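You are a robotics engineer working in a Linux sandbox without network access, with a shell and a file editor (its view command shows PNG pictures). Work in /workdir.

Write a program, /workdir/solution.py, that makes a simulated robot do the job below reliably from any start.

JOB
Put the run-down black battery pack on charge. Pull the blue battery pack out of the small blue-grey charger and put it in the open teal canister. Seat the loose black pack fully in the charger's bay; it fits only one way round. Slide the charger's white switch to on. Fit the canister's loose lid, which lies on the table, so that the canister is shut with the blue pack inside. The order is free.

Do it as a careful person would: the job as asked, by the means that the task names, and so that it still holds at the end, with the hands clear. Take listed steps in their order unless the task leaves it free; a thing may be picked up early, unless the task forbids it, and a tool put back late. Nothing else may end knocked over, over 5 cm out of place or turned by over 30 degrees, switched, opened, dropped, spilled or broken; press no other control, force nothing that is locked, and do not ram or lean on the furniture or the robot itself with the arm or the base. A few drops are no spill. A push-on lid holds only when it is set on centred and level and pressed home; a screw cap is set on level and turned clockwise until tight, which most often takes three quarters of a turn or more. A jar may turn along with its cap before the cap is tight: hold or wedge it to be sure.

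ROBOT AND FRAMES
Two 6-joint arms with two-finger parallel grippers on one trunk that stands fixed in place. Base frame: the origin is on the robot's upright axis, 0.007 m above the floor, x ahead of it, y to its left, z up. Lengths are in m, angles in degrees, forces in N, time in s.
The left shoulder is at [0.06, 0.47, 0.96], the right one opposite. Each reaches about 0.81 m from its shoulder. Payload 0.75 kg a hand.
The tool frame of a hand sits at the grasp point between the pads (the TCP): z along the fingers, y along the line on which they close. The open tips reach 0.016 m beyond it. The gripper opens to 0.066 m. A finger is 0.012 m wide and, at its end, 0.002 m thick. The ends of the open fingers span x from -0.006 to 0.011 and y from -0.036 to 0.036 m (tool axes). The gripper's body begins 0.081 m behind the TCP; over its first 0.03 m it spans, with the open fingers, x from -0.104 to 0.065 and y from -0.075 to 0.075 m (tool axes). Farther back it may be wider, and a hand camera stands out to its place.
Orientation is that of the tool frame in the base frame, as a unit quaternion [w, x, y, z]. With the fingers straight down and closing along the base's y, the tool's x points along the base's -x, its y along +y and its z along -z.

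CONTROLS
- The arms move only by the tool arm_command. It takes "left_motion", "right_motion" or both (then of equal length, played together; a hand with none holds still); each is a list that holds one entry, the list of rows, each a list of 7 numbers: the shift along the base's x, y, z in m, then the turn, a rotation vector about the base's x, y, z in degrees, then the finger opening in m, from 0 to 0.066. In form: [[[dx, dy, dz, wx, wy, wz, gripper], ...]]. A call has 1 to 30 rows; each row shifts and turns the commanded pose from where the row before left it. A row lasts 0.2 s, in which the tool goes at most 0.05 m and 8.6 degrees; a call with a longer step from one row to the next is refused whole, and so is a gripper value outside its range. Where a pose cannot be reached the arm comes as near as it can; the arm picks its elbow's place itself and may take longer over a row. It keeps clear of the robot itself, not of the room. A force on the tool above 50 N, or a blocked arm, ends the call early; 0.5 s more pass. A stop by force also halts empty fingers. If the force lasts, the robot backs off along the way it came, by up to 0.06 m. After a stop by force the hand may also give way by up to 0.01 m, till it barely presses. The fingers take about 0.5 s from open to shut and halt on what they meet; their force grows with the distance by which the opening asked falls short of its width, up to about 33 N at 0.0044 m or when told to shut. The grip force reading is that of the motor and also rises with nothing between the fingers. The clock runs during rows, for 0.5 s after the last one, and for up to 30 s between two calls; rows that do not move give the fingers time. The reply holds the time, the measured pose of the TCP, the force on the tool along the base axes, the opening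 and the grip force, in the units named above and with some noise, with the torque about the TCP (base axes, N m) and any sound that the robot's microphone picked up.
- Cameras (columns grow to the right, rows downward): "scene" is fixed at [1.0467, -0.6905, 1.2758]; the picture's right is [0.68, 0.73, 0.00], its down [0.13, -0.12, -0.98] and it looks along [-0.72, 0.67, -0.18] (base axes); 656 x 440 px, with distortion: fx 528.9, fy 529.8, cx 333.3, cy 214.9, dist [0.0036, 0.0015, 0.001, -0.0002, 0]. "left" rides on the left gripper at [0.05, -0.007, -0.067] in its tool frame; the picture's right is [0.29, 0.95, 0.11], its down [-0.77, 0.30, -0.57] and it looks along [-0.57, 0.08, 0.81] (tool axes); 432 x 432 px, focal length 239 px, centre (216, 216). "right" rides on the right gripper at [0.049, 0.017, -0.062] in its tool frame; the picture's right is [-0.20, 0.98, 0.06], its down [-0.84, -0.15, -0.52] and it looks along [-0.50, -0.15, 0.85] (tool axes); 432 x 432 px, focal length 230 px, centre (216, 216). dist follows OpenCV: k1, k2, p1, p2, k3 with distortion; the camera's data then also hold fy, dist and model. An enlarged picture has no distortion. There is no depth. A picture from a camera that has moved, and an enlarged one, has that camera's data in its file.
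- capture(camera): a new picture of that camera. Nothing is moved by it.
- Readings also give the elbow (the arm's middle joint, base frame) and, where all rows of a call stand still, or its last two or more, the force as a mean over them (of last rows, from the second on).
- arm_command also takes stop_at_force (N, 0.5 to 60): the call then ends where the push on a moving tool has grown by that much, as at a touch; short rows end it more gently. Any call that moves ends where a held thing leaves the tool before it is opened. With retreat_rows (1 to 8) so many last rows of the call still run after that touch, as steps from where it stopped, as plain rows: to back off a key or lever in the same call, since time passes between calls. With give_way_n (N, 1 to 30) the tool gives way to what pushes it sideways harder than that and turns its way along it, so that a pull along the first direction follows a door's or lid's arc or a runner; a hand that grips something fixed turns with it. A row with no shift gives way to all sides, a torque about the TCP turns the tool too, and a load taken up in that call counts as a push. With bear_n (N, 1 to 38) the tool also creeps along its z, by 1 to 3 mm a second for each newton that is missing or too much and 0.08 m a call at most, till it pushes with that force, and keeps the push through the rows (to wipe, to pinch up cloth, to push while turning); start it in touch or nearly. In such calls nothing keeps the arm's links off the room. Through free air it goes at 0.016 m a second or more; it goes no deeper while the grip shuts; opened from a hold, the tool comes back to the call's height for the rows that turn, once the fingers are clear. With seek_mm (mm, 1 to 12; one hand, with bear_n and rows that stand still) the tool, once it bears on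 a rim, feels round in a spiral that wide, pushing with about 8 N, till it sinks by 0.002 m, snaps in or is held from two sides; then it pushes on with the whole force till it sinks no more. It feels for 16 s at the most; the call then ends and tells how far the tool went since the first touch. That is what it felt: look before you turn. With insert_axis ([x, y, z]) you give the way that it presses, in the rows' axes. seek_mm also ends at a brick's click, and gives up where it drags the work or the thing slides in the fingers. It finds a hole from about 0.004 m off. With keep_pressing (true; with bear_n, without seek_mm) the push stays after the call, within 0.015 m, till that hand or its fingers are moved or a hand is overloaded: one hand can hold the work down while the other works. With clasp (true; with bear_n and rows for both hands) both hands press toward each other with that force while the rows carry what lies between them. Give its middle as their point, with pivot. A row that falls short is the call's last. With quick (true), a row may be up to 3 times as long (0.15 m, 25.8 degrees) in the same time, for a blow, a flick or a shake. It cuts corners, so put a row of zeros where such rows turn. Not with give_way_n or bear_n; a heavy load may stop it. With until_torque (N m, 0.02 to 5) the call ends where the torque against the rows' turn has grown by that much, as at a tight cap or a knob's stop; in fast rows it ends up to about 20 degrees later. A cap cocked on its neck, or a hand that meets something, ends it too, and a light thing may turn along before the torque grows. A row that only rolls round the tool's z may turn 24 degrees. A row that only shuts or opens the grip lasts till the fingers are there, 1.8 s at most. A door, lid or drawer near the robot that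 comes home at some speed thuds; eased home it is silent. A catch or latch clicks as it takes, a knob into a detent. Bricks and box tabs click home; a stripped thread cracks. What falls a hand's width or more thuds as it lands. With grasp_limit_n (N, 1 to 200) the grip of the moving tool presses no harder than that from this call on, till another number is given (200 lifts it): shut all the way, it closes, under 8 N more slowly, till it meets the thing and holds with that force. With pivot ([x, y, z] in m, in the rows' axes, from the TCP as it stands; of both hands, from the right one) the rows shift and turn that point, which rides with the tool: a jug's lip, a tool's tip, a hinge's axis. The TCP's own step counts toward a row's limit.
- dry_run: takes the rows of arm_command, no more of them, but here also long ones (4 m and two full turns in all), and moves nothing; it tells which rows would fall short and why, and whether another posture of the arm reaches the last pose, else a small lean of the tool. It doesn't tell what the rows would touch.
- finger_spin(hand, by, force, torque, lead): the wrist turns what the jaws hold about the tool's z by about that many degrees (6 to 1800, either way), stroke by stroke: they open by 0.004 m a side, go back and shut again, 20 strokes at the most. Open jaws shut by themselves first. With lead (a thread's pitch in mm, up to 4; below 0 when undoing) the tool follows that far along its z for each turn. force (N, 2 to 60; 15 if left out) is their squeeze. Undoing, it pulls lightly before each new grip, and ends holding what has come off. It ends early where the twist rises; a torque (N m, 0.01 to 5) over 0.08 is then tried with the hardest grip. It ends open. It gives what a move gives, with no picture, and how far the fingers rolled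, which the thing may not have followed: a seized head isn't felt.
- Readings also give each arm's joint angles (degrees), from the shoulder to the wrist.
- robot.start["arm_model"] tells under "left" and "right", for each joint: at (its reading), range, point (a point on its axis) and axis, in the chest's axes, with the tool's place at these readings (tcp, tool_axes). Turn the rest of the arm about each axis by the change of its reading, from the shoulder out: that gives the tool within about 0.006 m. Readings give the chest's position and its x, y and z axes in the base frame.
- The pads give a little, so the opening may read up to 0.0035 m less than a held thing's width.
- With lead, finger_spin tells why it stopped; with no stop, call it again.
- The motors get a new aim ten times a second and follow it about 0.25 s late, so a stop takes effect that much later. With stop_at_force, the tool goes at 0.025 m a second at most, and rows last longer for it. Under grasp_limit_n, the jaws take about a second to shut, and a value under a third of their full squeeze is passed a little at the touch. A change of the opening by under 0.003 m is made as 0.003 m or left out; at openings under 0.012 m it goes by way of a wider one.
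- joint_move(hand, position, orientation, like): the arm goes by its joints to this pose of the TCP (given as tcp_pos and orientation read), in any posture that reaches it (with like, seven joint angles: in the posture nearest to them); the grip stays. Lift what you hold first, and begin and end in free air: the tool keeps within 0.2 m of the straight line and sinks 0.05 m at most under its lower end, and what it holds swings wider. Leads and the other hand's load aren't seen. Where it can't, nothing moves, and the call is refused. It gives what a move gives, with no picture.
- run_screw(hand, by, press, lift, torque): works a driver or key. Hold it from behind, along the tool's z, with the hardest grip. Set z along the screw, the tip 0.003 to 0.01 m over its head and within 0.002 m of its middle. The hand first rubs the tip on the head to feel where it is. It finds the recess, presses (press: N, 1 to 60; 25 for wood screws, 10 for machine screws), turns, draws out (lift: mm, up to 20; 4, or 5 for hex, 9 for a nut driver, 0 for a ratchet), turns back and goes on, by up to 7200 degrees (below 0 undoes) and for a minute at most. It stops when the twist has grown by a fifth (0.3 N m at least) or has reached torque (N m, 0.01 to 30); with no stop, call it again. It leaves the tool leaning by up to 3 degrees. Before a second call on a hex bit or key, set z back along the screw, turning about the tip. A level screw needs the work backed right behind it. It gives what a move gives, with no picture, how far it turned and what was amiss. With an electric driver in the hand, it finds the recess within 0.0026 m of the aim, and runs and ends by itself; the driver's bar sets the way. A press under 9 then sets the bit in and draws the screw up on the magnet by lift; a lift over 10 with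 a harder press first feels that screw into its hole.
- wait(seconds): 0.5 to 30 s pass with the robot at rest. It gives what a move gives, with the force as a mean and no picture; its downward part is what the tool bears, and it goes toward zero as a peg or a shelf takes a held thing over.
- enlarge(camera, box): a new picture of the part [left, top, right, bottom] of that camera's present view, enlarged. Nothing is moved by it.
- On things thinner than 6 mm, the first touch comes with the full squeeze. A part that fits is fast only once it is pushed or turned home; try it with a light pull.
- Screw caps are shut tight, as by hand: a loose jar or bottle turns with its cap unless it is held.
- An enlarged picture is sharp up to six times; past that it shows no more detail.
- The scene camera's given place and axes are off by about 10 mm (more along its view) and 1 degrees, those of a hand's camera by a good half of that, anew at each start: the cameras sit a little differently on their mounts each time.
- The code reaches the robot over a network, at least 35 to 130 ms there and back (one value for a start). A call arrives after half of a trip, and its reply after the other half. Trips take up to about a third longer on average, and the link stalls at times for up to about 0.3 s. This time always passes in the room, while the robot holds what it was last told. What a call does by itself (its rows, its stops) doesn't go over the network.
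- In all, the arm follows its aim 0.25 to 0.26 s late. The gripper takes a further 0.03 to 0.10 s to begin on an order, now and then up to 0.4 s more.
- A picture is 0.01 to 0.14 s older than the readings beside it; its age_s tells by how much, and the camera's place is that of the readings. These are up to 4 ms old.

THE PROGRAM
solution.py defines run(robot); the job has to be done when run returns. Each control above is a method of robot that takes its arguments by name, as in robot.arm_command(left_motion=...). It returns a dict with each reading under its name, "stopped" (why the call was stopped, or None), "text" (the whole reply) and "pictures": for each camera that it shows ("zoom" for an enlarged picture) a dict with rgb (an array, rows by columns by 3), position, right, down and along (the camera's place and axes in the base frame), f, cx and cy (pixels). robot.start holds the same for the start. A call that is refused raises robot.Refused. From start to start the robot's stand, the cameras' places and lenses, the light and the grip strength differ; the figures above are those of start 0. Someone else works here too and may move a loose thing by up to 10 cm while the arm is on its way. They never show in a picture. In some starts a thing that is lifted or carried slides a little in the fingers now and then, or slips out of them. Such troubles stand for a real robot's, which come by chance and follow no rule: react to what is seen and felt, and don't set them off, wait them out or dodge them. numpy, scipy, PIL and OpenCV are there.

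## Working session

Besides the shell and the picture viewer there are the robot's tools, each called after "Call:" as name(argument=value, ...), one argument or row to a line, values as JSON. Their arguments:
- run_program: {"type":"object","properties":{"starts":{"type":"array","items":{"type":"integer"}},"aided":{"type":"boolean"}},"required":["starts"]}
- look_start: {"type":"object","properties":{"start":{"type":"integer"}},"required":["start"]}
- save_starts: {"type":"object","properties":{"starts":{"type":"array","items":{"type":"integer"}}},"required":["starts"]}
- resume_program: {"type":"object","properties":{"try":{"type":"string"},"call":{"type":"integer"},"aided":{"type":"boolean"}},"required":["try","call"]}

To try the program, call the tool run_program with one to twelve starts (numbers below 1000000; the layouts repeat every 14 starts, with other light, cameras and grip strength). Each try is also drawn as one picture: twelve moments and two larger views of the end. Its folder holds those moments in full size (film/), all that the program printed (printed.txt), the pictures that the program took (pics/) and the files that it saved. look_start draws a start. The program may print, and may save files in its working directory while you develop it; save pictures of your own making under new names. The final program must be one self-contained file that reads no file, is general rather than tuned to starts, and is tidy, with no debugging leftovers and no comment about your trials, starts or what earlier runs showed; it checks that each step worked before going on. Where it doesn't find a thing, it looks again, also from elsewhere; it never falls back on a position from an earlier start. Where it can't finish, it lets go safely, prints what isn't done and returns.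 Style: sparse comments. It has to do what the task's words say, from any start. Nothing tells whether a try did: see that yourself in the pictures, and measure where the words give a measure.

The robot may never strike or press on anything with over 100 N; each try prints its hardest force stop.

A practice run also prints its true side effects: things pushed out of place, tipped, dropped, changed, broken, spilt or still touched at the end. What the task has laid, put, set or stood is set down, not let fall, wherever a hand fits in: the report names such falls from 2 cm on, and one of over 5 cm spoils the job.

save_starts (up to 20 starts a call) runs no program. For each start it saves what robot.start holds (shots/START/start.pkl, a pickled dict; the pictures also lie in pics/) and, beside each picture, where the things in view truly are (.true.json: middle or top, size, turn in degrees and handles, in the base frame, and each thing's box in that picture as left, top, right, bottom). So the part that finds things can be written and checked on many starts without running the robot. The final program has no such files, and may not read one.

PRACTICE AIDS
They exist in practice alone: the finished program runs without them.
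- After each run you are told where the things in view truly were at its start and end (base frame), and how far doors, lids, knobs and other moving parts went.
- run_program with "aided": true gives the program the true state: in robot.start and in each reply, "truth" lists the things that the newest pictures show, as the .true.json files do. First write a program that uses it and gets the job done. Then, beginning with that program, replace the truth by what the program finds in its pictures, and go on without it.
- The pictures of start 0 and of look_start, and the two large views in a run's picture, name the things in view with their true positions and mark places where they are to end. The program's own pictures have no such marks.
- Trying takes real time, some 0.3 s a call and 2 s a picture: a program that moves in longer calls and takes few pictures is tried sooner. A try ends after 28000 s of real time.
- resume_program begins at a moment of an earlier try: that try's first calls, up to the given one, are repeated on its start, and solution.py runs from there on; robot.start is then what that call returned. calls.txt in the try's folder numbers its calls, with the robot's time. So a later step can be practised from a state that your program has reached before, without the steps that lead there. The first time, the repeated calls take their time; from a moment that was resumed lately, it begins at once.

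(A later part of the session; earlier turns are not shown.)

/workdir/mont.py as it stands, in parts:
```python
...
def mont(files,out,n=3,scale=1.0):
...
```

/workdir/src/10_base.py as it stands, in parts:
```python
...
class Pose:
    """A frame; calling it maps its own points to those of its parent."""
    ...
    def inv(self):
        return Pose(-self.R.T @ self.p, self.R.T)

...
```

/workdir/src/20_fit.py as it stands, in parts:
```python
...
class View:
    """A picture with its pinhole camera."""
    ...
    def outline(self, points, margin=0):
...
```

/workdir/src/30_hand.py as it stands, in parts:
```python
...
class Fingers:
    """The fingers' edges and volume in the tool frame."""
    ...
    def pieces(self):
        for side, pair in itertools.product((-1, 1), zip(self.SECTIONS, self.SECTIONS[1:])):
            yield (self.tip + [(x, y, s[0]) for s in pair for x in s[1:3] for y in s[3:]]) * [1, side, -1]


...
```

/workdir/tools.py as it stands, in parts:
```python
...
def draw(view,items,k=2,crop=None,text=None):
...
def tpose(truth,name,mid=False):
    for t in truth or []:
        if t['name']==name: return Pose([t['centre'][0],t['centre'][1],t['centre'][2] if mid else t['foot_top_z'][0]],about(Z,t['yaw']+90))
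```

Call:
run_program(
  starts=[14,29,16,3,18,5,6],
  aided=true,
)

```text
start 14: the program ran to its end; ended at 40 s after 30 calls; force stops 0; side effects: none; picture: runs/010_start14/film.png
truly, at the start (base frame, m): battery charger middle [0.597, 0.165, 0.912], turned -95.0 degrees; blue battery pack middle [0.617, 0.164, 0.941], turned -95.0 degrees; canister middle [0.471, 0.337, 0.96], turned -95.0 degrees; black battery pack middle [0.389, 0.108, 0.908], turned -112.0 degrees; charger bay top [0.617, 0.164, 0.927], turned -95.0 degrees; charger switch middle [0.568, 0.156, 0.93], slid to 0.0 (shut 0.0, open 0.014)
truly, at the end (base frame, m): battery charger middle [0.597, 0.165, 0.912], turned -95.0 degrees; blue battery pack middle [0.617, 0.164, 0.941], turned -95.0 degrees; canister middle [0.471, 0.337, 0.96], turned -95.0 degrees; black battery pack middle [0.389, 0.108, 0.908], turned -112.0 degrees; charger bay top [0.617, 0.164, 0.927], turned -95.0 degrees; charger switch middle [0.568, 0.156, 0.93], slid to 0.0 (shut 0.0, open 0.014); lid middle [0.653, 0.352, 0.915], turned -110.0 degrees; pen pot middle [0.775, 0.274, 0.946], turned 83.0 degrees; battery charger cord middle [0.565, -0.046, 0.905]
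truly, parts that move: charger switch slides from 0 (shut) to 14 (open) mm: 0 at the start, 0 to 0 on the way, 0 at the end
                                                                                                                                                                                                                                                                                                                                                                                                                                                                                                                                                                                                                                                                                                                                                                                                                                                                                                                                                                                                                                                                                                                                                                                                                                                                                                                                                                                                                                                                                                                                                                                                                                                                                                                                                                                                                                                                                                                                                                                                                                                                                                                                                                                                                                                                                                                                                                   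                                                                                                                                                                                                                               .

start 29: the program ran to its end; ended at 37 s after 30 calls; force stops 0; side effects: none; picture: runs/010_start29/film.png
truly, at the start (base frame, m): battery charger middle [0.59, -0.219, 0.911], turned -96.0 degrees; blue battery pack middle [0.61, -0.221, 0.941], turned -96.0 degrees; canister middle [0.468, -0.045, 0.96], turned -96.0 degrees; black battery pack middle [0.423, -0.259, 0.907], turned -95.0 degrees; charger bay top [0.61, -0.221, 0.926], turned -96.0 degrees; charger switch middle [0.56, -0.228, 0.929], slid to 0.0 (shut 0.0, open 0.014); wooden word sign middle [0.642, 0.509, 0.943], turned -109.0 degrees
truly, at the end (base frame, m): battery charger middle [0.59, -0.219, 0.911], turned -96.0 degrees; blue battery pack middle [0.61, -0.221, 0.941], turned -96.0 degrees; canister middle [0.468, -0.045, 0.96], turned -96.0 degrees; black battery pack middle [0.423, -0.259, 0.907], turned -95.0 degrees; charger bay top [0.61, -0.221, 0.926], turned -96.0 degrees; charger switch middle [0.56, -0.228, 0.929], slid to 0.0 (shut 0.0, open 0.014); lid middle [0.639, -0.028, 0.914], turned -87.0 degrees; wooden word sign middle [0.642, 0.509, 0.943], turned -109.0 degrees; battery charger cord middle [0.553, -0.43, 0.904]; bookend middle [0.834, -0.271, 0.97], turned -101.0 degrees
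truly, parts that move: charger switch slides from 0 (shut) to 14 (open) mm: 0 at the start, 0 to 0 on the way, 0 at the end
                                                                                                                                                                                                                                                                                                                                                                                                                                                                                                                                                                                                                                                                                                                                                                                                                                                                                                                                                                                                                                                                                                                                                                                                                                                                                                                                                                                                                                                                                                                                                                                                                                                                                                                                                                                                                                                                                                                                                                                                                                                                                                                                                                                                                                                                                                                                                                   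                                                                                                                                                                                                                               .

start 16: the program ran to its end; ended at 41 s after 30 calls; force stops 0; side effects: none; picture: runs/010_start16/film.png
truly, at the start (base frame, m): battery charger middle [0.574, -0.164, 0.916], turned -90.0 degrees; blue battery pack middle [0.594, -0.164, 0.945], turned -90.0 degrees; canister middle [0.433, -0.004, 0.964], turned -90.0 degrees; black battery pack middle [0.38, -0.26, 0.912], turned -107.0 degrees; charger bay top [0.594, -0.164, 0.931], turned -90.0 degrees; charger switch middle [0.546, -0.176, 0.934], slid to 0.0 (shut 0.0, open 0.014); wooden word sign middle [0.642, 0.596, 0.943], turned -68.0 degrees; battery charger cord middle [0.561, -0.378, 0.909]
truly, at the end (base frame, m): battery charger middle [0.574, -0.164, 0.916], turned -90.0 degrees; blue battery pack middle [0.594, -0.164, 0.945], turned -90.0 degrees; canister middle [0.433, -0.004, 0.964], turned -90.0 degrees; black battery pack middle [0.38, -0.26, 0.912], turned -107.0 degrees; charger bay top [0.594, -0.164, 0.931], turned -90.0 degrees; charger switch middle [0.546, -0.176, 0.934], slid to 0.0 (shut 0.0, open 0.014); lid middle [0.575, 0.049, 0.919], turned -33.0 degrees; bookend middle [0.767, 0.005, 0.976], turned -143.0 degrees; battery charger cord middle [0.561, -0.378, 0.909]; wooden word sign middle [0.642, 0.596, 0.943], turned -68.0 degrees; cactus middle [0.813, -0.252, 0.978], turned 6.0 degrees
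truly, parts that move: charger switch slides from 0 (shut) to 14 (open) mm: 0 at the start, 0 to 0 on the way, 0 at the end
                                                                                                                                                                                                                                                                                                                                                                                                                                                                                                                                                                                                                                                                                                                                                                                                                                                                                                                                                                                                                                                                                                                                                                                                                                                                                                                                                                                                                                                                                                                                                                                                                                                                                                                                                                                                                                                                                                                                                                                                                                                                                                                                                                                                                                                                                                                                                                   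                                                                                                                                                                                                                               .

start 3: the program ran to its end; ended at 35 s after 27 calls; force stops 0; side effects: none; picture: runs/010_start3/film.png
truly, at the start (base frame, m): battery charger middle [0.594, -0.115, 0.922], turned -86.0 degrees; blue battery pack middle [0.614, -0.114, 0.952], turned -86.0 degrees; canister middle [0.443, 0.035, 0.971], turned -86.0 degrees; black battery pack middle [0.414, -0.192, 0.918], turned -80.0 degrees; charger bay top [0.614, -0.114, 0.937], turned -86.0 degrees; charger switch middle [0.567, -0.129, 0.94], slid to 0.0 (shut 0.0, open 0.014); wooden word sign middle [0.485, 0.64, 0.947], turned -64.0 degrees; battery charger cord middle [0.596, -0.329, 0.915]; battery charger plug middle [0.667, -0.431, 0.943], turned -86.0 degrees
truly, at the end (base frame, m): battery charger middle [0.594, -0.115, 0.922], turned -86.0 degrees; blue battery pack middle [0.614, -0.114, 0.952], turned -86.0 degrees; canister middle [0.443, 0.035, 0.971], turned -86.0 degrees; black battery pack middle [0.414, -0.192, 0.918], turned -80.0 degrees; charger bay top [0.614, -0.114, 0.937], turned -86.0 degrees; charger switch middle [0.567, -0.129, 0.94], slid to 0.0 (shut 0.0, open 0.014); lid middle [0.614, 0.024, 0.925], turned -73.0 degrees; wooden word sign middle [0.485, 0.64, 0.947], turned -64.0 degrees; yellow pig body middle [0.883, 0.196, 1.106], turned to 0.0 degrees (shut -22.0, open 22.0); battery charger cord middle [0.596, -0.329, 0.915]
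truly, parts that move: charger switch slides from 0 (shut) to 14 (open) mm: 0 at the start, 0 to 0 on the way, 0 at the end; yellow pig body turns from -22 (shut) to 22 (open) degrees: 0 at the start, 0 to 0 on the way, 0 at the end
                                                                                                                                                                                                                                                                                                                                                                                                                                                                                                                                                                                                                                                                                                                                                                                                                                                                                                                                                                                                                                                                                                                                                                                                                                                                                                                                                                                                                                                                                                                                                                                                                                                                                                                                                                                                                                                                                                                                                                                                                                                                                                                                                                                                                                                      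                                                                                                                                                                                                                                                                                                                                            .

start 18: the program ran to its end; ended at 38 s after 30 calls; force stops 0; side effects: none; picture: runs/010_start18/film.png
truly, at the start (base frame, m): battery charger middle [0.611, -0.273, 0.918], turned -95.0 degrees; blue battery pack middle [0.631, -0.274, 0.947], turned -95.0 degrees; canister middle [0.485, -0.101, 0.966], turned -95.0 degrees; black battery pack middle [0.44, -0.34, 0.914], turned -110.0 degrees; charger bay top [0.631, -0.274, 0.933], turned -95.0 degrees; charger switch middle [0.582, -0.282, 0.936], slid to 0.0 (shut 0.0, open 0.014)
truly, at the end (base frame, m): battery charger middle [0.611, -0.273, 0.918], turned -95.0 degrees; blue battery pack middle [0.631, -0.274, 0.947], turned -95.0 degrees; canister middle [0.485, -0.101, 0.966], turned -95.0 degrees; black battery pack middle [0.44, -0.34, 0.914], turned -110.0 degrees; charger bay top [0.631, -0.274, 0.933], turned -95.0 degrees; charger switch middle [0.582, -0.282, 0.936], slid to 0.0 (shut 0.0, open 0.014); lid middle [0.673, -0.112, 0.921], turned -149.0 degrees; pen pot middle [0.82, -0.089, 0.945], turned 67.0 degrees; cactus middle [0.825, -0.243, 0.978], turned 48.0 degrees
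truly, parts that move: charger switch slides from 0 (shut) to 14 (open) mm: 0 at the start, 0 to 0 on the way, 0 at the end
                                                                                                                                                                                                                                                                                                                                                                                                                                                                                                                                                                                                                                                                                                                                                                                                                                                                                                                                                                                                                                                                                                                                                                                                                                                                                                                                                                                                                                                                                                                                                                                                                                                                                                                                                                                                                                                                                                                                                                                                                                                                                                                                                                                                                                                                                                                                                                   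                                                                                                                                                                                                                               .

start 5: the program ran to its end; ended at 38 s after 30 calls; force stops 0; side effects: none; picture: runs/010_start5/film.png
truly, at the start (base frame, m): battery charger middle [0.611, 0.121, 0.916], turned -84.0 degrees; blue battery pack middle [0.631, 0.124, 0.945], turned -84.0 degrees; canister middle [0.454, 0.265, 0.964], turned -84.0 degrees; black battery pack middle [0.438, 0.0, 0.912], turned -71.0 degrees; charger bay top [0.631, 0.124, 0.931], turned -84.0 degrees; charger switch middle [0.584, 0.106, 0.934], slid to 0.0 (shut 0.0, open 0.014); lid middle [0.599, 0.345, 0.919], turned -60.0 degrees
truly, at the end (base frame, m): battery charger middle [0.611, 0.121, 0.916], turned -84.0 degrees; blue battery pack middle [0.631, 0.124, 0.945], turned -84.0 degrees; canister middle [0.454, 0.265, 0.964], turned -84.0 degrees; black battery pack middle [0.438, 0.0, 0.912], turned -71.0 degrees; charger bay top [0.631, 0.124, 0.931], turned -84.0 degrees; charger switch middle [0.584, 0.106, 0.934], slid to 0.0 (shut 0.0, open 0.014); lid middle [0.599, 0.345, 0.919], turned -60.0 degrees; pen pot middle [0.82, 0.106, 0.949], turned 116.0 degrees; battery charger cord middle [0.621, -0.093, 0.909]
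truly, parts that move: charger switch slides from 0 (shut) to 14 (open) mm: 0 at the start, 0 to 0 on the way, 0 at the end
                                                                                                                                                                                                                                                                                                                                                                                                                                                                                                                                                                                                                                                                                                                                                                                                                                                                                                                                                                                                                                                                                                                                                                                                                                                                                                                                                                                                                                                                                                                                                                                                                                                                                                                                                                                                                                                                                                                                                                                                                                                                                                                                                                                                                                                                                                                                                                   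                                                                                                                                                                                                                               .

start 6: the program ran to its end; ended at 39 s after 30 calls; force stops 0; side effects: none; picture: runs/010_start6/film.png
truly, at the start (base frame, m): battery charger middle [0.591, -0.26, 0.916], turned -92.0 degrees; blue battery pack middle [0.611, -0.261, 0.946], turned -92.0 degrees; canister middle [0.458, -0.094, 0.964], turned -92.0 degrees; black battery pack middle [0.39, -0.337, 0.912], turned -87.0 degrees; charger bay top [0.611, -0.261, 0.931], turned -92.0 degrees; charger switch middle [0.562, -0.271, 0.934], slid to 0.0 (shut 0.0, open 0.014); wooden word sign middle [0.641, 0.545, 0.945], turned -54.0 degrees; battery charger cord middle [0.568, -0.473, 0.909]
truly, at the end (base frame, m): battery charger middle [0.591, -0.26, 0.916], turned -92.0 degrees; blue battery pack middle [0.611, -0.261, 0.946], turned -92.0 degrees; canister middle [0.458, -0.094, 0.964], turned -92.0 degrees; black battery pack middle [0.435, -0.276, 0.912], turned -92.0 degrees; charger bay top [0.611, -0.261, 0.931], turned -92.0 degrees; charger switch middle [0.562, -0.271, 0.934], slid to 0.0 (shut 0.0, open 0.014); lid middle [0.662, -0.075, 0.919], turned -46.0 degrees; wooden word sign middle [0.641, 0.545, 0.945], turned -54.0 degrees; battery charger cord middle [0.568, -0.473, 0.909]
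truly, parts that move: charger switch slides from 0 (shut) to 14 (open) mm: 0 at the start, 0 to 0 on the way, 0 at the end
                                                                                                                                                                                                                                                                                                                                                                                                                                                                                                                                                                                                                                                                                                                                                                                                                                                                                                                                                                                                                                                                                                                                                                                                                                                                                                                                                                                                                                                                                                                                                                                                                                                                                                                                                                                                                                                                                                                                                                                                                                                                                                                                                                                                                                                                                                                                                                   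                                                                                                                                                                                                                               .
```

Call:
run_program(
  starts=[7,8,9,10,11,12,13],
  aided=true,
)

```text
start 7: the program ran to its end; ended at 37 s after 30 calls; force stops 0; side effects: none; picture: runs/011_start7/film.png
truly, at the start (base frame, m): battery charger middle [0.563, 0.176, 0.925], turned -92.0 degrees; blue battery pack middle [0.583, 0.175, 0.955], turned -92.0 degrees; canister middle [0.428, 0.341, 0.974], turned -92.0 degrees; black battery pack middle [0.365, 0.126, 0.921], turned -84.0 degrees; charger bay top [0.583, 0.175, 0.94], turned -92.0 degrees; charger switch middle [0.534, 0.165, 0.943], slid to 0.0 (shut 0.0, open 0.014)
truly, at the end (base frame, m): battery charger middle [0.563, 0.176, 0.925], turned -92.0 degrees; blue battery pack middle [0.583, 0.175, 0.955], turned -92.0 degrees; canister middle [0.428, 0.341, 0.974], turned -92.0 degrees; black battery pack middle [0.365, 0.126, 0.921], turned -84.0 degrees; charger bay top [0.583, 0.175, 0.94], turned -92.0 degrees; charger switch middle [0.534, 0.165, 0.943], slid to 0.0 (shut 0.0, open 0.014); lid middle [0.606, 0.386, 0.928], turned -121.0 degrees; book middle [0.809, 0.145, 1.019], turned -75.0 degrees; battery charger cord middle [0.542, -0.037, 0.918]
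truly, parts that move: charger switch slides from 0 (shut) to 14 (open) mm: 0 at the start, 0 to 0 on the way, 0 at the end
                                                                                                                                                                                                                                                                                                                                                                                                                                                                                                                                                                                                                                                                                                                                                                                                                                                                                                                                                                                                                                                                                                                                                                                                                                                                                                                                                                                                                                                                                                                                                                                                                                                                                                                                                                                                                                                                                                                                                                                                                                                                                                                                                                                                                                                                                                                                                                   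                                                                                                                                                                                                                               .

start 8: the program ran to its end; ended at 40 s after 30 calls; force stops 0; side effects: none; picture: runs/011_start8/film.png
truly, at the start (base frame, m): battery charger middle [0.587, 0.19, 0.922], turned -94.0 degrees; blue battery pack middle [0.607, 0.188, 0.951], turned -94.0 degrees; canister middle [0.459, 0.36, 0.97], turned -94.0 degrees; black battery pack middle [0.391, 0.115, 0.918], turned -107.0 degrees; charger bay top [0.607, 0.188, 0.937], turned -94.0 degrees; charger switch middle [0.558, 0.18, 0.94], slid to 0.0 (shut 0.0, open 0.014)
truly, at the end (base frame, m): battery charger middle [0.587, 0.19, 0.922], turned -94.0 degrees; blue battery pack middle [0.607, 0.188, 0.951], turned -94.0 degrees; canister middle [0.459, 0.36, 0.97], turned -94.0 degrees; black battery pack middle [0.391, 0.115, 0.918], turned -107.0 degrees; charger bay top [0.607, 0.188, 0.937], turned -94.0 degrees; charger switch middle [0.558, 0.18, 0.94], slid to 0.0 (shut 0.0, open 0.014); lid middle [0.655, 0.346, 0.924], turned -116.0 degrees; battery charger cord middle [0.558, -0.023, 0.915]
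truly, parts that move: charger switch slides from 0 (shut) to 14 (open) mm: 0 at the start, 0 to 0 on the way, 0 at the end
                                                                                                                                                                                                                                                                                                                                                                                                                                                                                                                                                                                                                                                                                                                                                                                                                                                                                                                                                                                                                                                                                                                                                                                                                                                                                                                                                                                                                                                                                                                                                                                                                                                                                                                                                                                                                                                                                                                                                                                                                                                                                                                                                                                                                                                                                                                                                                   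                                                                                                                                                                                                                               .

start 9: the program ran to its end; ended at 38 s after 30 calls; force stops 0; side effects: none; picture: runs/011_start9/film.png
truly, at the start (base frame, m): battery charger middle [0.585, -0.214, 0.925], turned -95.0 degrees; blue battery pack middle [0.605, -0.215, 0.954], turned -95.0 degrees; canister middle [0.459, -0.043, 0.973], turned -95.0 degrees; black battery pack middle [0.403, -0.258, 0.921], turned -81.0 degrees; charger bay top [0.605, -0.215, 0.94], turned -95.0 degrees; charger switch middle [0.556, -0.223, 0.943], slid to 0.0 (shut 0.0, open 0.014); wooden word sign middle [0.627, 0.598, 0.953], turned -42.0 degrees
truly, at the end (base frame, m): battery charger middle [0.585, -0.214, 0.925], turned -95.0 degrees; blue battery pack middle [0.605, -0.215, 0.954], turned -95.0 degrees; canister middle [0.459, -0.043, 0.973], turned -95.0 degrees; black battery pack middle [0.403, -0.258, 0.921], turned -81.0 degrees; charger bay top [0.605, -0.215, 0.94], turned -95.0 degrees; charger switch middle [0.556, -0.223, 0.943], slid to 0.0 (shut 0.0, open 0.014); lid middle [0.627, -0.077, 0.927], turned -49.0 degrees; succulent middle [0.777, -0.072, 0.959], turned 174.0 degrees; wooden word sign middle [0.627, 0.598, 0.953], turned -42.0 degrees; battery charger cord middle [0.554, -0.426, 0.918]
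truly, parts that move: charger switch slides from 0 (shut) to 14 (open) mm: 0 at the start, 0 to 0 on the way, 0 at the end
                                                                                                                                                                                                                                                                                                                                                                                                                                                                                                                                                                                                                                                                                                                                                                                                                                                                                                                                                                                                                                                                                                                                                                                                                                                                                                                                                                                                                                                                                                                                                                                                                                                                                                                                                                                                                                                                                                                                                                                                                                                                                                                                                                                                                                                                                                                                                                   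                                                                                                                                                                                                                               .

start 10: the program ran to its end; ended at 42 s after 31 calls; force stops 0; side effects: none; picture: runs/011_start10/film.png
truly, at the start (base frame, m): battery charger middle [0.551, -0.164, 0.925], turned -91.0 degrees; blue battery pack middle [0.571, -0.164, 0.955], turned -91.0 degrees; canister middle [0.413, -0.002, 0.974], turned -91.0 degrees; black battery pack middle [0.377, -0.254, 0.921], turned -74.0 degrees; charger bay top [0.571, -0.164, 0.94], turned -91.0 degrees; charger switch middle [0.523, -0.175, 0.943], slid to 0.0 (shut 0.0, open 0.014); battery charger cord middle [0.535, -0.378, 0.918]; battery charger plug middle [0.596, -0.485, 0.946], turned -91.0 degrees; wooden word sign middle [0.612, 0.628, 0.954], turned -38.0 degrees
truly, at the end (base frame, m): battery charger middle [0.551, -0.164, 0.925], turned -91.0 degrees; blue battery pack middle [0.571, -0.164, 0.955], turned -91.0 degrees; canister middle [0.413, -0.002, 0.974], turned -91.0 degrees; black battery pack middle [0.324, -0.313, 0.921], turned -76.0 degrees; charger bay top [0.571, -0.164, 0.94], turned -91.0 degrees; charger switch middle [0.523, -0.175, 0.943], slid to 0.0 (shut 0.0, open 0.014); lid middle [0.576, 0.035, 0.928], turned -80.0 degrees; book middle [0.783, -0.157, 1.017], turned 80.0 degrees; wooden word sign middle [0.612, 0.628, 0.954], turned -38.0 degrees; battery charger cord middle [0.535, -0.378, 0.918]
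truly, parts that move: charger switch slides from 0 (shut) to 14 (open) mm: 0 at the start, 0 to 0 on the way, 0 at the end
                                                                                                                                                                                                                                                                                                                                                                                                                                                                                                                                                                                                                                                                                                                                                                                                                                                                                                                                                                                                                                                                                                                                                                                                                                                                                                                                                                                                                                                                                                                                                                                                                                                                                                                                                                                                                                                                                                                                                                                                                                                                                                                                                                                                                                                                                                                                                                   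                                                                                                                                                                                                                               .

start 11: the program ran to its end; ended at 37 s after 30 calls; force stops 0; side effects: none; picture: runs/011_start11/film.png
truly, at the start (base frame, m): battery charger middle [0.616, -0.27, 0.915], turned -97.0 degrees; blue battery pack middle [0.636, -0.272, 0.945], turned -97.0 degrees; canister middle [0.496, -0.094, 0.964], turned -97.0 degrees; black battery pack middle [0.441, -0.31, 0.911], turned -96.0 degrees; charger bay top [0.636, -0.272, 0.93], turned -97.0 degrees; charger switch middle [0.587, -0.278, 0.933], slid to 0.0 (shut 0.0, open 0.014); wooden word sign middle [0.681, 0.46, 0.944], turned -48.0 degrees
truly, at the end (base frame, m): battery charger middle [0.616, -0.27, 0.915], turned -97.0 degrees; blue battery pack middle [0.636, -0.272, 0.945], turned -97.0 degrees; canister middle [0.496, -0.094, 0.964], turned -97.0 degrees; black battery pack middle [0.441, -0.31, 0.911], turned -96.0 degrees; charger bay top [0.636, -0.272, 0.93], turned -97.0 degrees; charger switch middle [0.587, -0.278, 0.933], slid to 0.0 (shut 0.0, open 0.014); book middle [0.722, 0.035, 1.008], turned -39.0 degrees; lid middle [0.717, -0.133, 0.918], turned -89.0 degrees; cactus middle [0.832, -0.331, 0.983], turned -130.0 degrees; battery charger cord middle [0.578, -0.48, 0.908]; wooden word sign middle [0.681, 0.46, 0.944], turned -48.0 degrees; pen pot middle [0.694, -0.48, 0.943], turned 47.0 degrees
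truly, parts that move: charger switch slides from 0 (shut) to 14 (open) mm: 0 at the start, 0 to 0 on the way, 0 at the end
                                                                                                                                                                                                                                                                                                                                                                                                                                                                                                                                                                                                                                                                                                                                                                                                                                                                                                                                                                                                                                                                                                                                                                                                                                                                                                                                                                                                                                                                                                                                                                                                                                                                                                                                                                                                                                                                                                                                                                                                                                                                                                                                                                                                                                                                                                                                                                   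                                                                                                                                                                                                                               .

start 12: the program ran to its end; ended at 42 s after 31 calls; force stops 0; side effects: none; picture: runs/011_start12/film.png
truly, at the start (base frame, m): battery charger middle [0.557, -0.184, 0.929], turned -91.0 degrees; blue battery pack middle [0.577, -0.184, 0.959], turned -91.0 degrees; canister middle [0.42, -0.021, 0.977], turned -91.0 degrees; black battery pack middle [0.383, -0.269, 0.925], turned -89.0 degrees; charger bay top [0.577, -0.184, 0.944], turned -91.0 degrees; charger switch middle [0.528, -0.195, 0.947], slid to 0.0 (shut 0.0, open 0.014); battery charger cord middle [0.538, -0.397, 0.922]; battery charger plug middle [0.599, -0.505, 0.95], turned -91.0 degrees; wooden word sign middle [0.592, 0.607, 0.955], turned -97.0 degrees
truly, at the end (base frame, m): battery charger middle [0.557, -0.184, 0.929], turned -91.0 degrees; blue battery pack middle [0.577, -0.184, 0.959], turned -91.0 degrees; canister middle [0.42, -0.021, 0.977], turned -91.0 degrees; black battery pack middle [0.383, -0.269, 0.925], turned -89.0 degrees; charger bay top [0.577, -0.184, 0.944], turned -91.0 degrees; charger switch middle [0.528, -0.195, 0.947], slid to 0.0 (shut 0.0, open 0.014); lid middle [0.635, -0.044, 0.932], turned -87.0 degrees; wooden word sign middle [0.592, 0.607, 0.955], turned -97.0 degrees; battery charger cord middle [0.538, -0.397, 0.922]
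truly, parts that move: charger switch slides from 0 (shut) to 14 (open) mm: 0 at the start, 0 to 0 on the way, 0 at the end
                                                                                                                                                                                                                                                                                                                                                                                                                                                                                                                                                                                                                                                                                                                                                                                                                                                                                                                                                                                                                                                                                                                                                                                                                                                                                                                                                                                                                                                                                                                                                                                                                                                                                                                                                                                                                                                                                                                                                                                                                                                                                                                                                                                                                                                                                                                                                                   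                                                                                                                                                                                                                               .

start 13: the program ran to its end; ended at 38 s after 30 calls; force stops 0; side effects: none; picture: runs/011_start13/film.png
truly, at the start (base frame, m): battery charger middle [0.612, -0.271, 0.912], turned -97.0 degrees; blue battery pack middle [0.632, -0.274, 0.941], turned -97.0 degrees; canister middle [0.491, -0.096, 0.96], turned -97.0 degrees; black battery pack middle [0.407, -0.326, 0.908], turned -91.0 degrees; charger bay top [0.632, -0.274, 0.927], turned -97.0 degrees; charger switch middle [0.583, -0.28, 0.93], slid to 0.0 (shut 0.0, open 0.014)
truly, at the end (base frame, m): battery charger middle [0.612, -0.271, 0.912], turned -97.0 degrees; canister middle [0.491, -0.096, 0.96], turned -97.0 degrees; black battery pack middle [0.407, -0.326, 0.908], turned -91.0 degrees; charger switch middle [0.583, -0.28, 0.93], slid to 0.0 (shut 0.0, open 0.014); lid middle [0.658, -0.136, 0.915], turned -98.0 degrees; cactus middle [0.711, 0.007, 0.967], turned -87.0 degrees; book middle [0.878, -0.187, 1.004], turned -62.0 degrees
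truly, parts that move: charger switch slides from 0 (shut) to 14 (open) mm: 0 at the start, 0 to 0 on the way, 0 at the end
                                                                                                                                                                                                                                                                                                                                                                                                                                                                                                                                                                                                                                                                                                                                                                                                                                                                                                                                                                                                                                                                                                                                                                                                                                                                                                                                                                                                                                                                                                                                                                                                                                                                                                                                                                                                                                                                                                                                                                                                                                                                                                                                                                                                                                                                                                                                                                   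                                                                                                                                                                                                                               .
```

```bash
cd /workdir && for s in 14 29 3 6 9; do echo == $s; grep -v '^\s*\.\?$' runs/010_start$s/printed.txt | cut -c1-220; done
```

```text
== 14
[6|1] [ 1.8 -0.8 -8.2] [ 0.   1.9 -1.5 -0.1  2.3 -0.6]
[8|3] [ -0.3   4.2 -15.7] [-0.2  1.5 -0.2  0.2  2.7 -0.2]
[11|5] [-7.5  1.1 -7.4] [ 0.9  0.6  0.1 -0.1  2.4  0.7]
[13|7] [-8.7 12.1 -0.5] [ 0.3 -1.2  1.4  0.3  2.5  0.6]
[13|8] mount [ 0.005   0.0028 -0.0157] 0.6832652093215146
[32|24] [ 8.6  7.7  6.3  9.4 10.4  5.9  8.5  8.7 10.2 10.   9.   9.2  8.9  9.1  7.1  7.7]
[35|25] [-3.1 10.9 -8.9] [-0.5 -0.2  1.4  0.3  1.1  0.3]
[38|27] [-1.6 -1.9 12.2] [ 0.3 -0.5 -1.8  0.9  1.6 -0.7]
[39|29] [4.2 1.2 2.7] [-0.1  0.8 -1.5 -0.2  1.2 -0.1]
[39|30] cpu 1.0 pics 7
== 29
[6|1] [-0.8  0.1 -5.5] [ 0.   1.4 -1.5  0.4  2.5 -0.9]
[8|3] [-6.3 -6.  -7.4] [ 0.2 -0.2  0.8  0.1  2.4  0.2]
[10|5] [-2.8 -9.4  5.3] [-0.5 -0.4 -1.   0.1  2.7 -0.2]
[12|7] [-7.3 -7.4 -8.5] [0.2 0.5 0.4 0.1 2.7 0.3]
[12|8] mount [-0.0017  0.0013  0.0053] 0.8247537146004794
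[30|24] [ 9.5 11.5  8.1 13.1  7.3  8.1 13.1  8.1  6.9  7.2 10.3  8.3 11.9  5.9  6.6  6.8]
[32|25] [ -3.7  -5.8 -12.5] [ 0.   0.9  0.   0.6  2.3 -0.1]
[35|27] [-1.3 -1.7 -1.1] [ 0.3  1.4 -2.3 -0.3  3.1 -0.7]
[37|29] [-0.6 -7.9  6.5] [-0.4 -0.5 -1.2  0.9  3.1  0.7]
[37|30] cpu 0.9 pics 7
== 3
[8|2] [  2.9   3.1 -12.1] [-0.3  2.  -1.4  0.6  1.2 -0.8]
[8|3] no [0.5, np.float64(-0.015), 1.15]
[11|4] [  0.6   4.  -13.2] [0.1 1.5 0.2 0.3 0.2 0.2]
[13|6] [-1.7 -2.1  0.5] [-0.  -0.7  0.8 -0.  -0.4  0.3]
[13|7] mount [ 0.0005 -0.0052  0.0022] 0.8084101713818321
[30|23] [2.8 2.3 1.7 2.4 1.6 3.  2.7 1.7 3.  2.9 2.4 2.8 2.  3.7 1.6 1.3]
[33|24] [  1.4  -1.8 -11.3] [-0.3  0.7  0.8 -0.1 -0.8  0.5]
[33|25] no [0.393 0.035 1.111]
[35|26] [3.  3.1 2.5] [-0.3  1.5 -3.1  1.6  1.5 -1.2]
[35|27] cpu 0.8 pics 5
== 6
[6|1] [ 0.5  2.  -8.8] [ 0.   1.6 -1.   0.5  1.9 -0.6]
[8|3] [  0.2  -0.9 -15.8] [ 0.   1.7 -0.6  0.4  2.3 -0.1]
[11|5] [ -1.3  -4.6 -10.9] [-0.2  0.7  0.8 -0.3  1.4 -0. ]
[14|7] [-2.5 -1.8  0.9] [ 0.1 -0.4  0.   0.   0.9 -0. ]
[14|8] mount [ 0.0006 -0.0078 -0.0057] 0.7939167489982218
[32|24] [3.7 4.4 1.  1.3 5.2 4.  3.9 4.3 1.6 3.3 3.1 3.4 5.  3.9 5.8 5.1]
[34|25] [ 0.6  0.3 -6.4] [-0.   0.6  0.2 -0.1 -0.3  0.3]
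[37|27] [1.4 4.7 2.3] [ 0.4  0.9 -1.3 -0.8  0.4 -0.4]
[39|29] [-1.5 -2.7 -4.5] [-0.3 -0.2  0.7  1.3  0.2 -0.3]
[39|30] cpu 0.9 pics 7
== 9grep: runs/010_start9/printed.txt: No such file or directory
```

```bash
cd /workdir
cat > lg.py <<'E'
from tools import *
def logs(pat):
    for f in sorted(glob.glob(f'/workdir/runs/{pat}/log.pkl')):
        yield f.split('/')[-2],pickle.load(open(f,'rb'))
def view_of(e):
    v=View(e['pic']);v.pose=Pose(*e['cam']);tool=Pose(*e['tool']);v.on_tool=tool.inv()@v.pose
    v.hidden=np.max([v.outline(tool(piece),4) for piece in Fingers(e['opening']).pieces()],0)
    return v
if __name__=='__main__':
    ims=[]
    for pat in sys.argv[4:]:
      for n,L in logs(pat):
        ims+=[draw(View(e['pic']),[],1,text=f"{n[4:]} #{i} c{e['n']}") for i,e in enumerate(L)]
    mont(ims,sys.argv[1],int(sys.argv[2]),float(sys.argv[3]))
E
cat mont.py; python3 lg.py pics/a.png 7 0.6 010_start14 010_start29 011_start11 011_start13
```

```text
import sys
from PIL import Image, ImageDraw
def mont(files,out,n=3,scale=1.0):
    ims=[Image.open(f).convert('RGB') if isinstance(f,str) else f for f in files]
    if scale!=1: ims=[i.resize((int(i.width*scale),int(i.height*scale)),Image.LANCZOS) for i in ims]
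    w=max(i.width for i in ims);h=max(i.height for i in ims)
    o=Image.new('RGB',(w*n,h*((len(ims)+n-1)//n)))
    for k,i in enumerate(ims):
        o.paste(i,(k%n*w,k//n*h))
        if isinstance(files[k],str): ImageDraw.Draw(o).text((k%n*w+3,k//n*h+3),'/'.join(files[k].split('/')[-3:]).replace('/pics',''),fill=(255,255,0))
    o.save(out)
if __name__=='__main__':
    mont(sys.argv[4:],sys.argv[1],int(sys.argv[2]),float(sys.argv[3]))
```

View /workdir/pics/a.png

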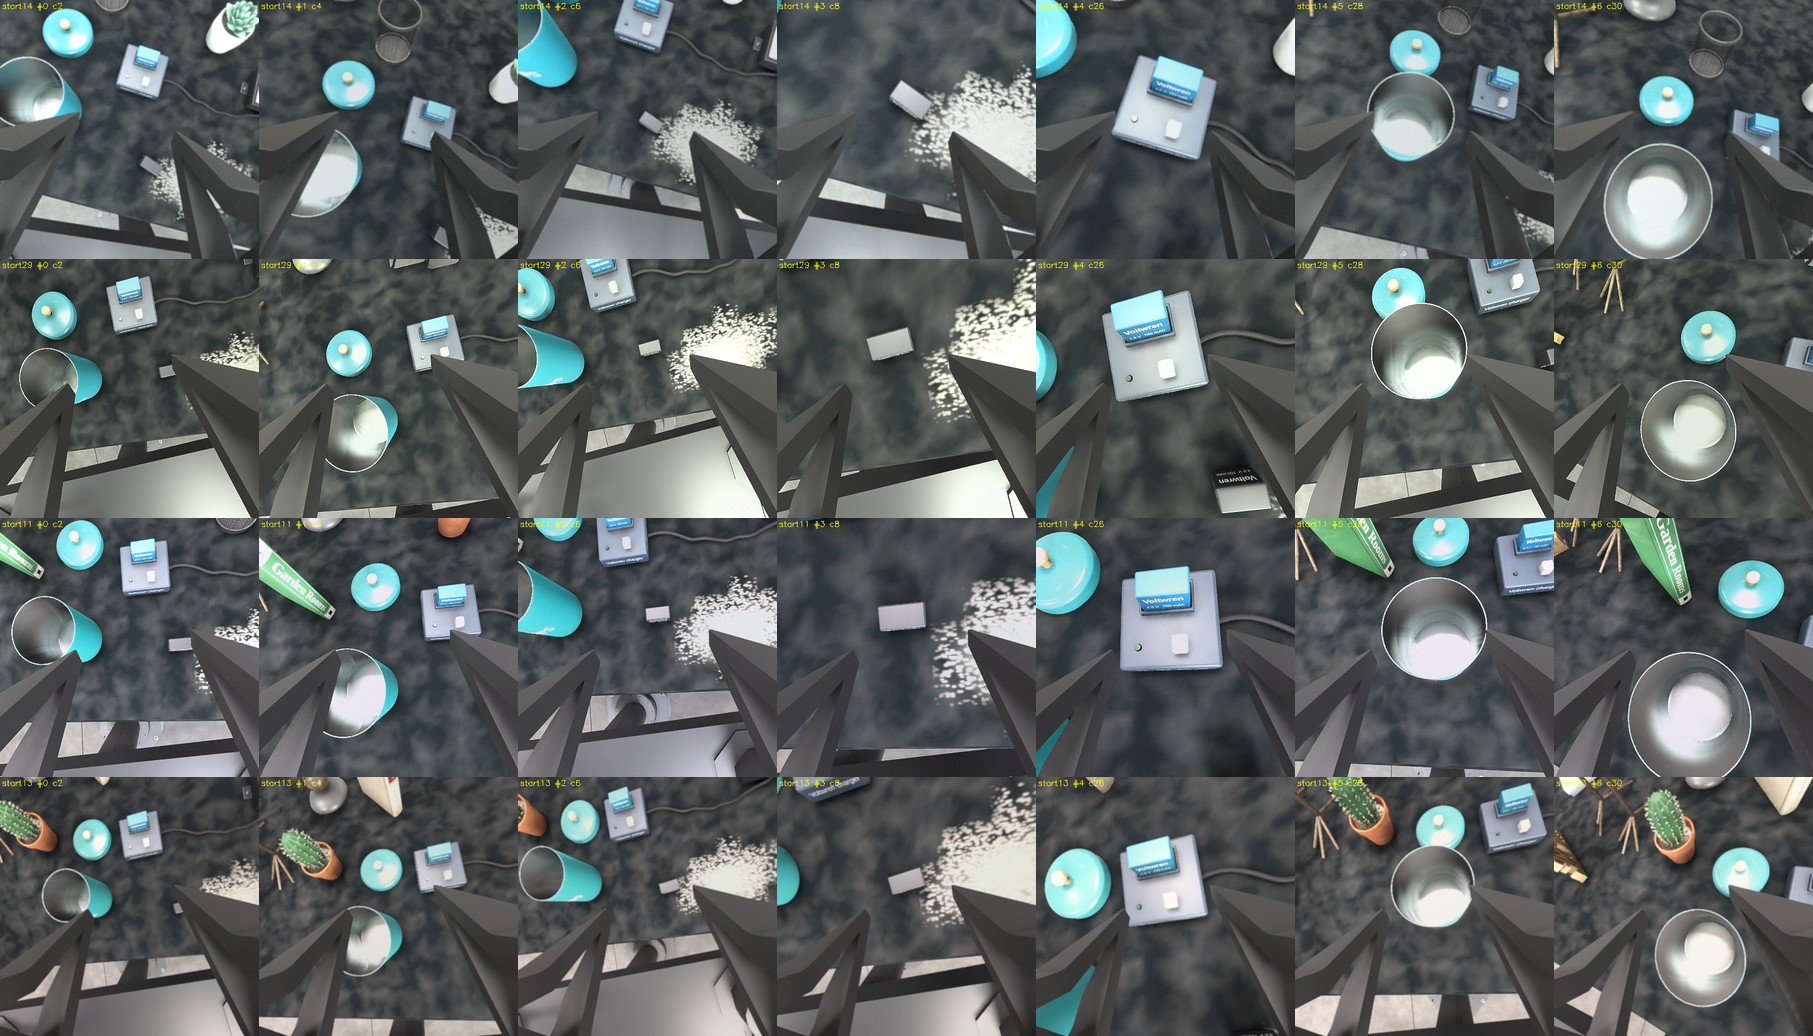

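```bash
cd /workdir && cat > t4.py <<'E'
from lg import *
import collections
S=collections.defaultdict(set)
for n,L in logs('01[01]_*'):
    T={t['name']:t for t in L[-1]['truth']}
    for k,t in T.items():
        if 'size' in t: S[k].add(tuple(t['size']))
    ch,cn,ld=[np.array(T[k]['centre']) for k in('battery charger','canister','lid')]
    P=tpose(L[-1]['truth'],'battery charger')
    print(n,'lid in charger frame',P.inv()(ld)[:2],'lid-can',np.linalg.norm((ld-cn)[:2]).round(3),'r left/right',[np.linalg.norm(ld[:2]-[0.06,s]).round(3) for s in(.47,-.47)],'can',[np.linalg.norm(cn[:2]-[0.06,s]).round(3) for s in(.47,-.47)],'chg',min(np.linalg.norm(ch[:2]-[0.06,s]).round(3) for s in(.47,-.47)))
for k,v in S.items(): print(k,list(v)[:4])
E
python3 t4.py | sed 's/np.float64//g'
```

```text
010_start14 lid in charger frame [0.0395 0.1912] lid-can 0.183 r left/right [(0.605), (1.014)] can [(0.432), (0.906)] chg 0.618
010_start16 lid in charger frame [0.001 0.213] lid-can 0.152 r left/right [(0.665), (0.731)] can [(0.603), (0.597)] chg 0.598
010_start18 lid in charger frame [0.0477 0.1658] lid-can 0.188 r left/right [(0.845), (0.71)] can [(0.712), (0.563)] chg 0.585
010_start29 lid in charger frame [0.0288 0.1951] lid-can 0.172 r left/right [(0.764), (0.728)] can [(0.657), (0.589)] chg 0.586
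010_start3 lid in charger frame [0.0296 0.1373] lid-can 0.171 r left/right [(0.711), (0.742)] can [(0.58), (0.634)] chg 0.641
010_start5 lid in charger frame [0.0115 0.224 ] lid-can 0.166 r left/right [(0.553), (0.977)] can [(0.444), (0.834)] chg 0.652
010_start6 lid in charger frame [0.0645 0.1874] lid-can 0.205 r left/right [(0.812), (0.72)] can [(0.69), (0.548)] chg 0.571
011_start10 lid in charger frame [0.0215 0.1994] lid-can 0.167 r left/right [(0.675), (0.722)] can [(0.589), (0.586)] chg 0.579
011_start11 lid in charger frame [0.0836 0.1483] lid-can 0.224 r left/right [(0.892), (0.738)] can [(0.713), (0.576)] chg 0.591
011_start12 lid in charger frame [0.0755 0.1413] lid-can 0.216 r left/right [(0.771), (0.716)] can [(0.609), (0.576)] chg 0.573
011_start13 lid in charger frame [0.0292 0.1396] lid-can 0.172 r left/right [(0.851), (0.685)] can [(0.711), (0.571)] chg 0.587
011_start7 lid in charger frame [0.0356 0.2114] lid-can 0.184 r left/right [(0.552), (1.015)] can [(0.39), (0.891)] chg 0.583
011_start8 lid in charger frame [0.057  0.1604] lid-can 0.196 r left/right [(0.608), (1.01)] can [(0.414), (0.921)] chg 0.597
011_start9 lid in charger frame [0.0299 0.1401] lid-can 0.171 r left/right [(0.788), (0.69)] can [(0.65), (0.584)] chg 0.584
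battery charger [(0.1, 0.1, 0.038)]
blue battery pack [(0.046, 0.024, 0.03)]
canister [(0.106, 0.106, 0.135)]
black battery pack [(0.046, 0.024, 0.03)]
charger bay [(0.048, 0.026)]
lid [(0.112, 0.112, 0.044)]
pen pot [(0.086, 0.086, 0.105), (0.082, 0.082, 0.106), (0.083, 0.083, 0.094), (0.079, 0.079, 0.092)]
succulent [(0.082, 0.082, 0.107), (0.084, 0.084, 0.11)]
battery charger plug [(0.036, 0.04, 0.043)]
wooden word sign [(0.307, 0.024, 0.094), (0.307, 0.024, 0.095), (0.295, 0.023, 0.102), (0.311, 0.024, 0.096)]
bookend [(0.175, 0.128, 0.17), (0.179, 0.131, 0.173), (0.163, 0.12, 0.159), (0.177, 0.13, 0.172)]
cactus [(0.089, 0.087, 0.158), (0.087, 0.085, 0.174), (0.091, 0.089, 0.157), (0.097, 0.095, 0.162)]
book [(0.032, 0.149, 0.223), (0.03, 0.158, 0.22), (0.031, 0.149, 0.226), (0.032, 0.154, 0.221)]
```

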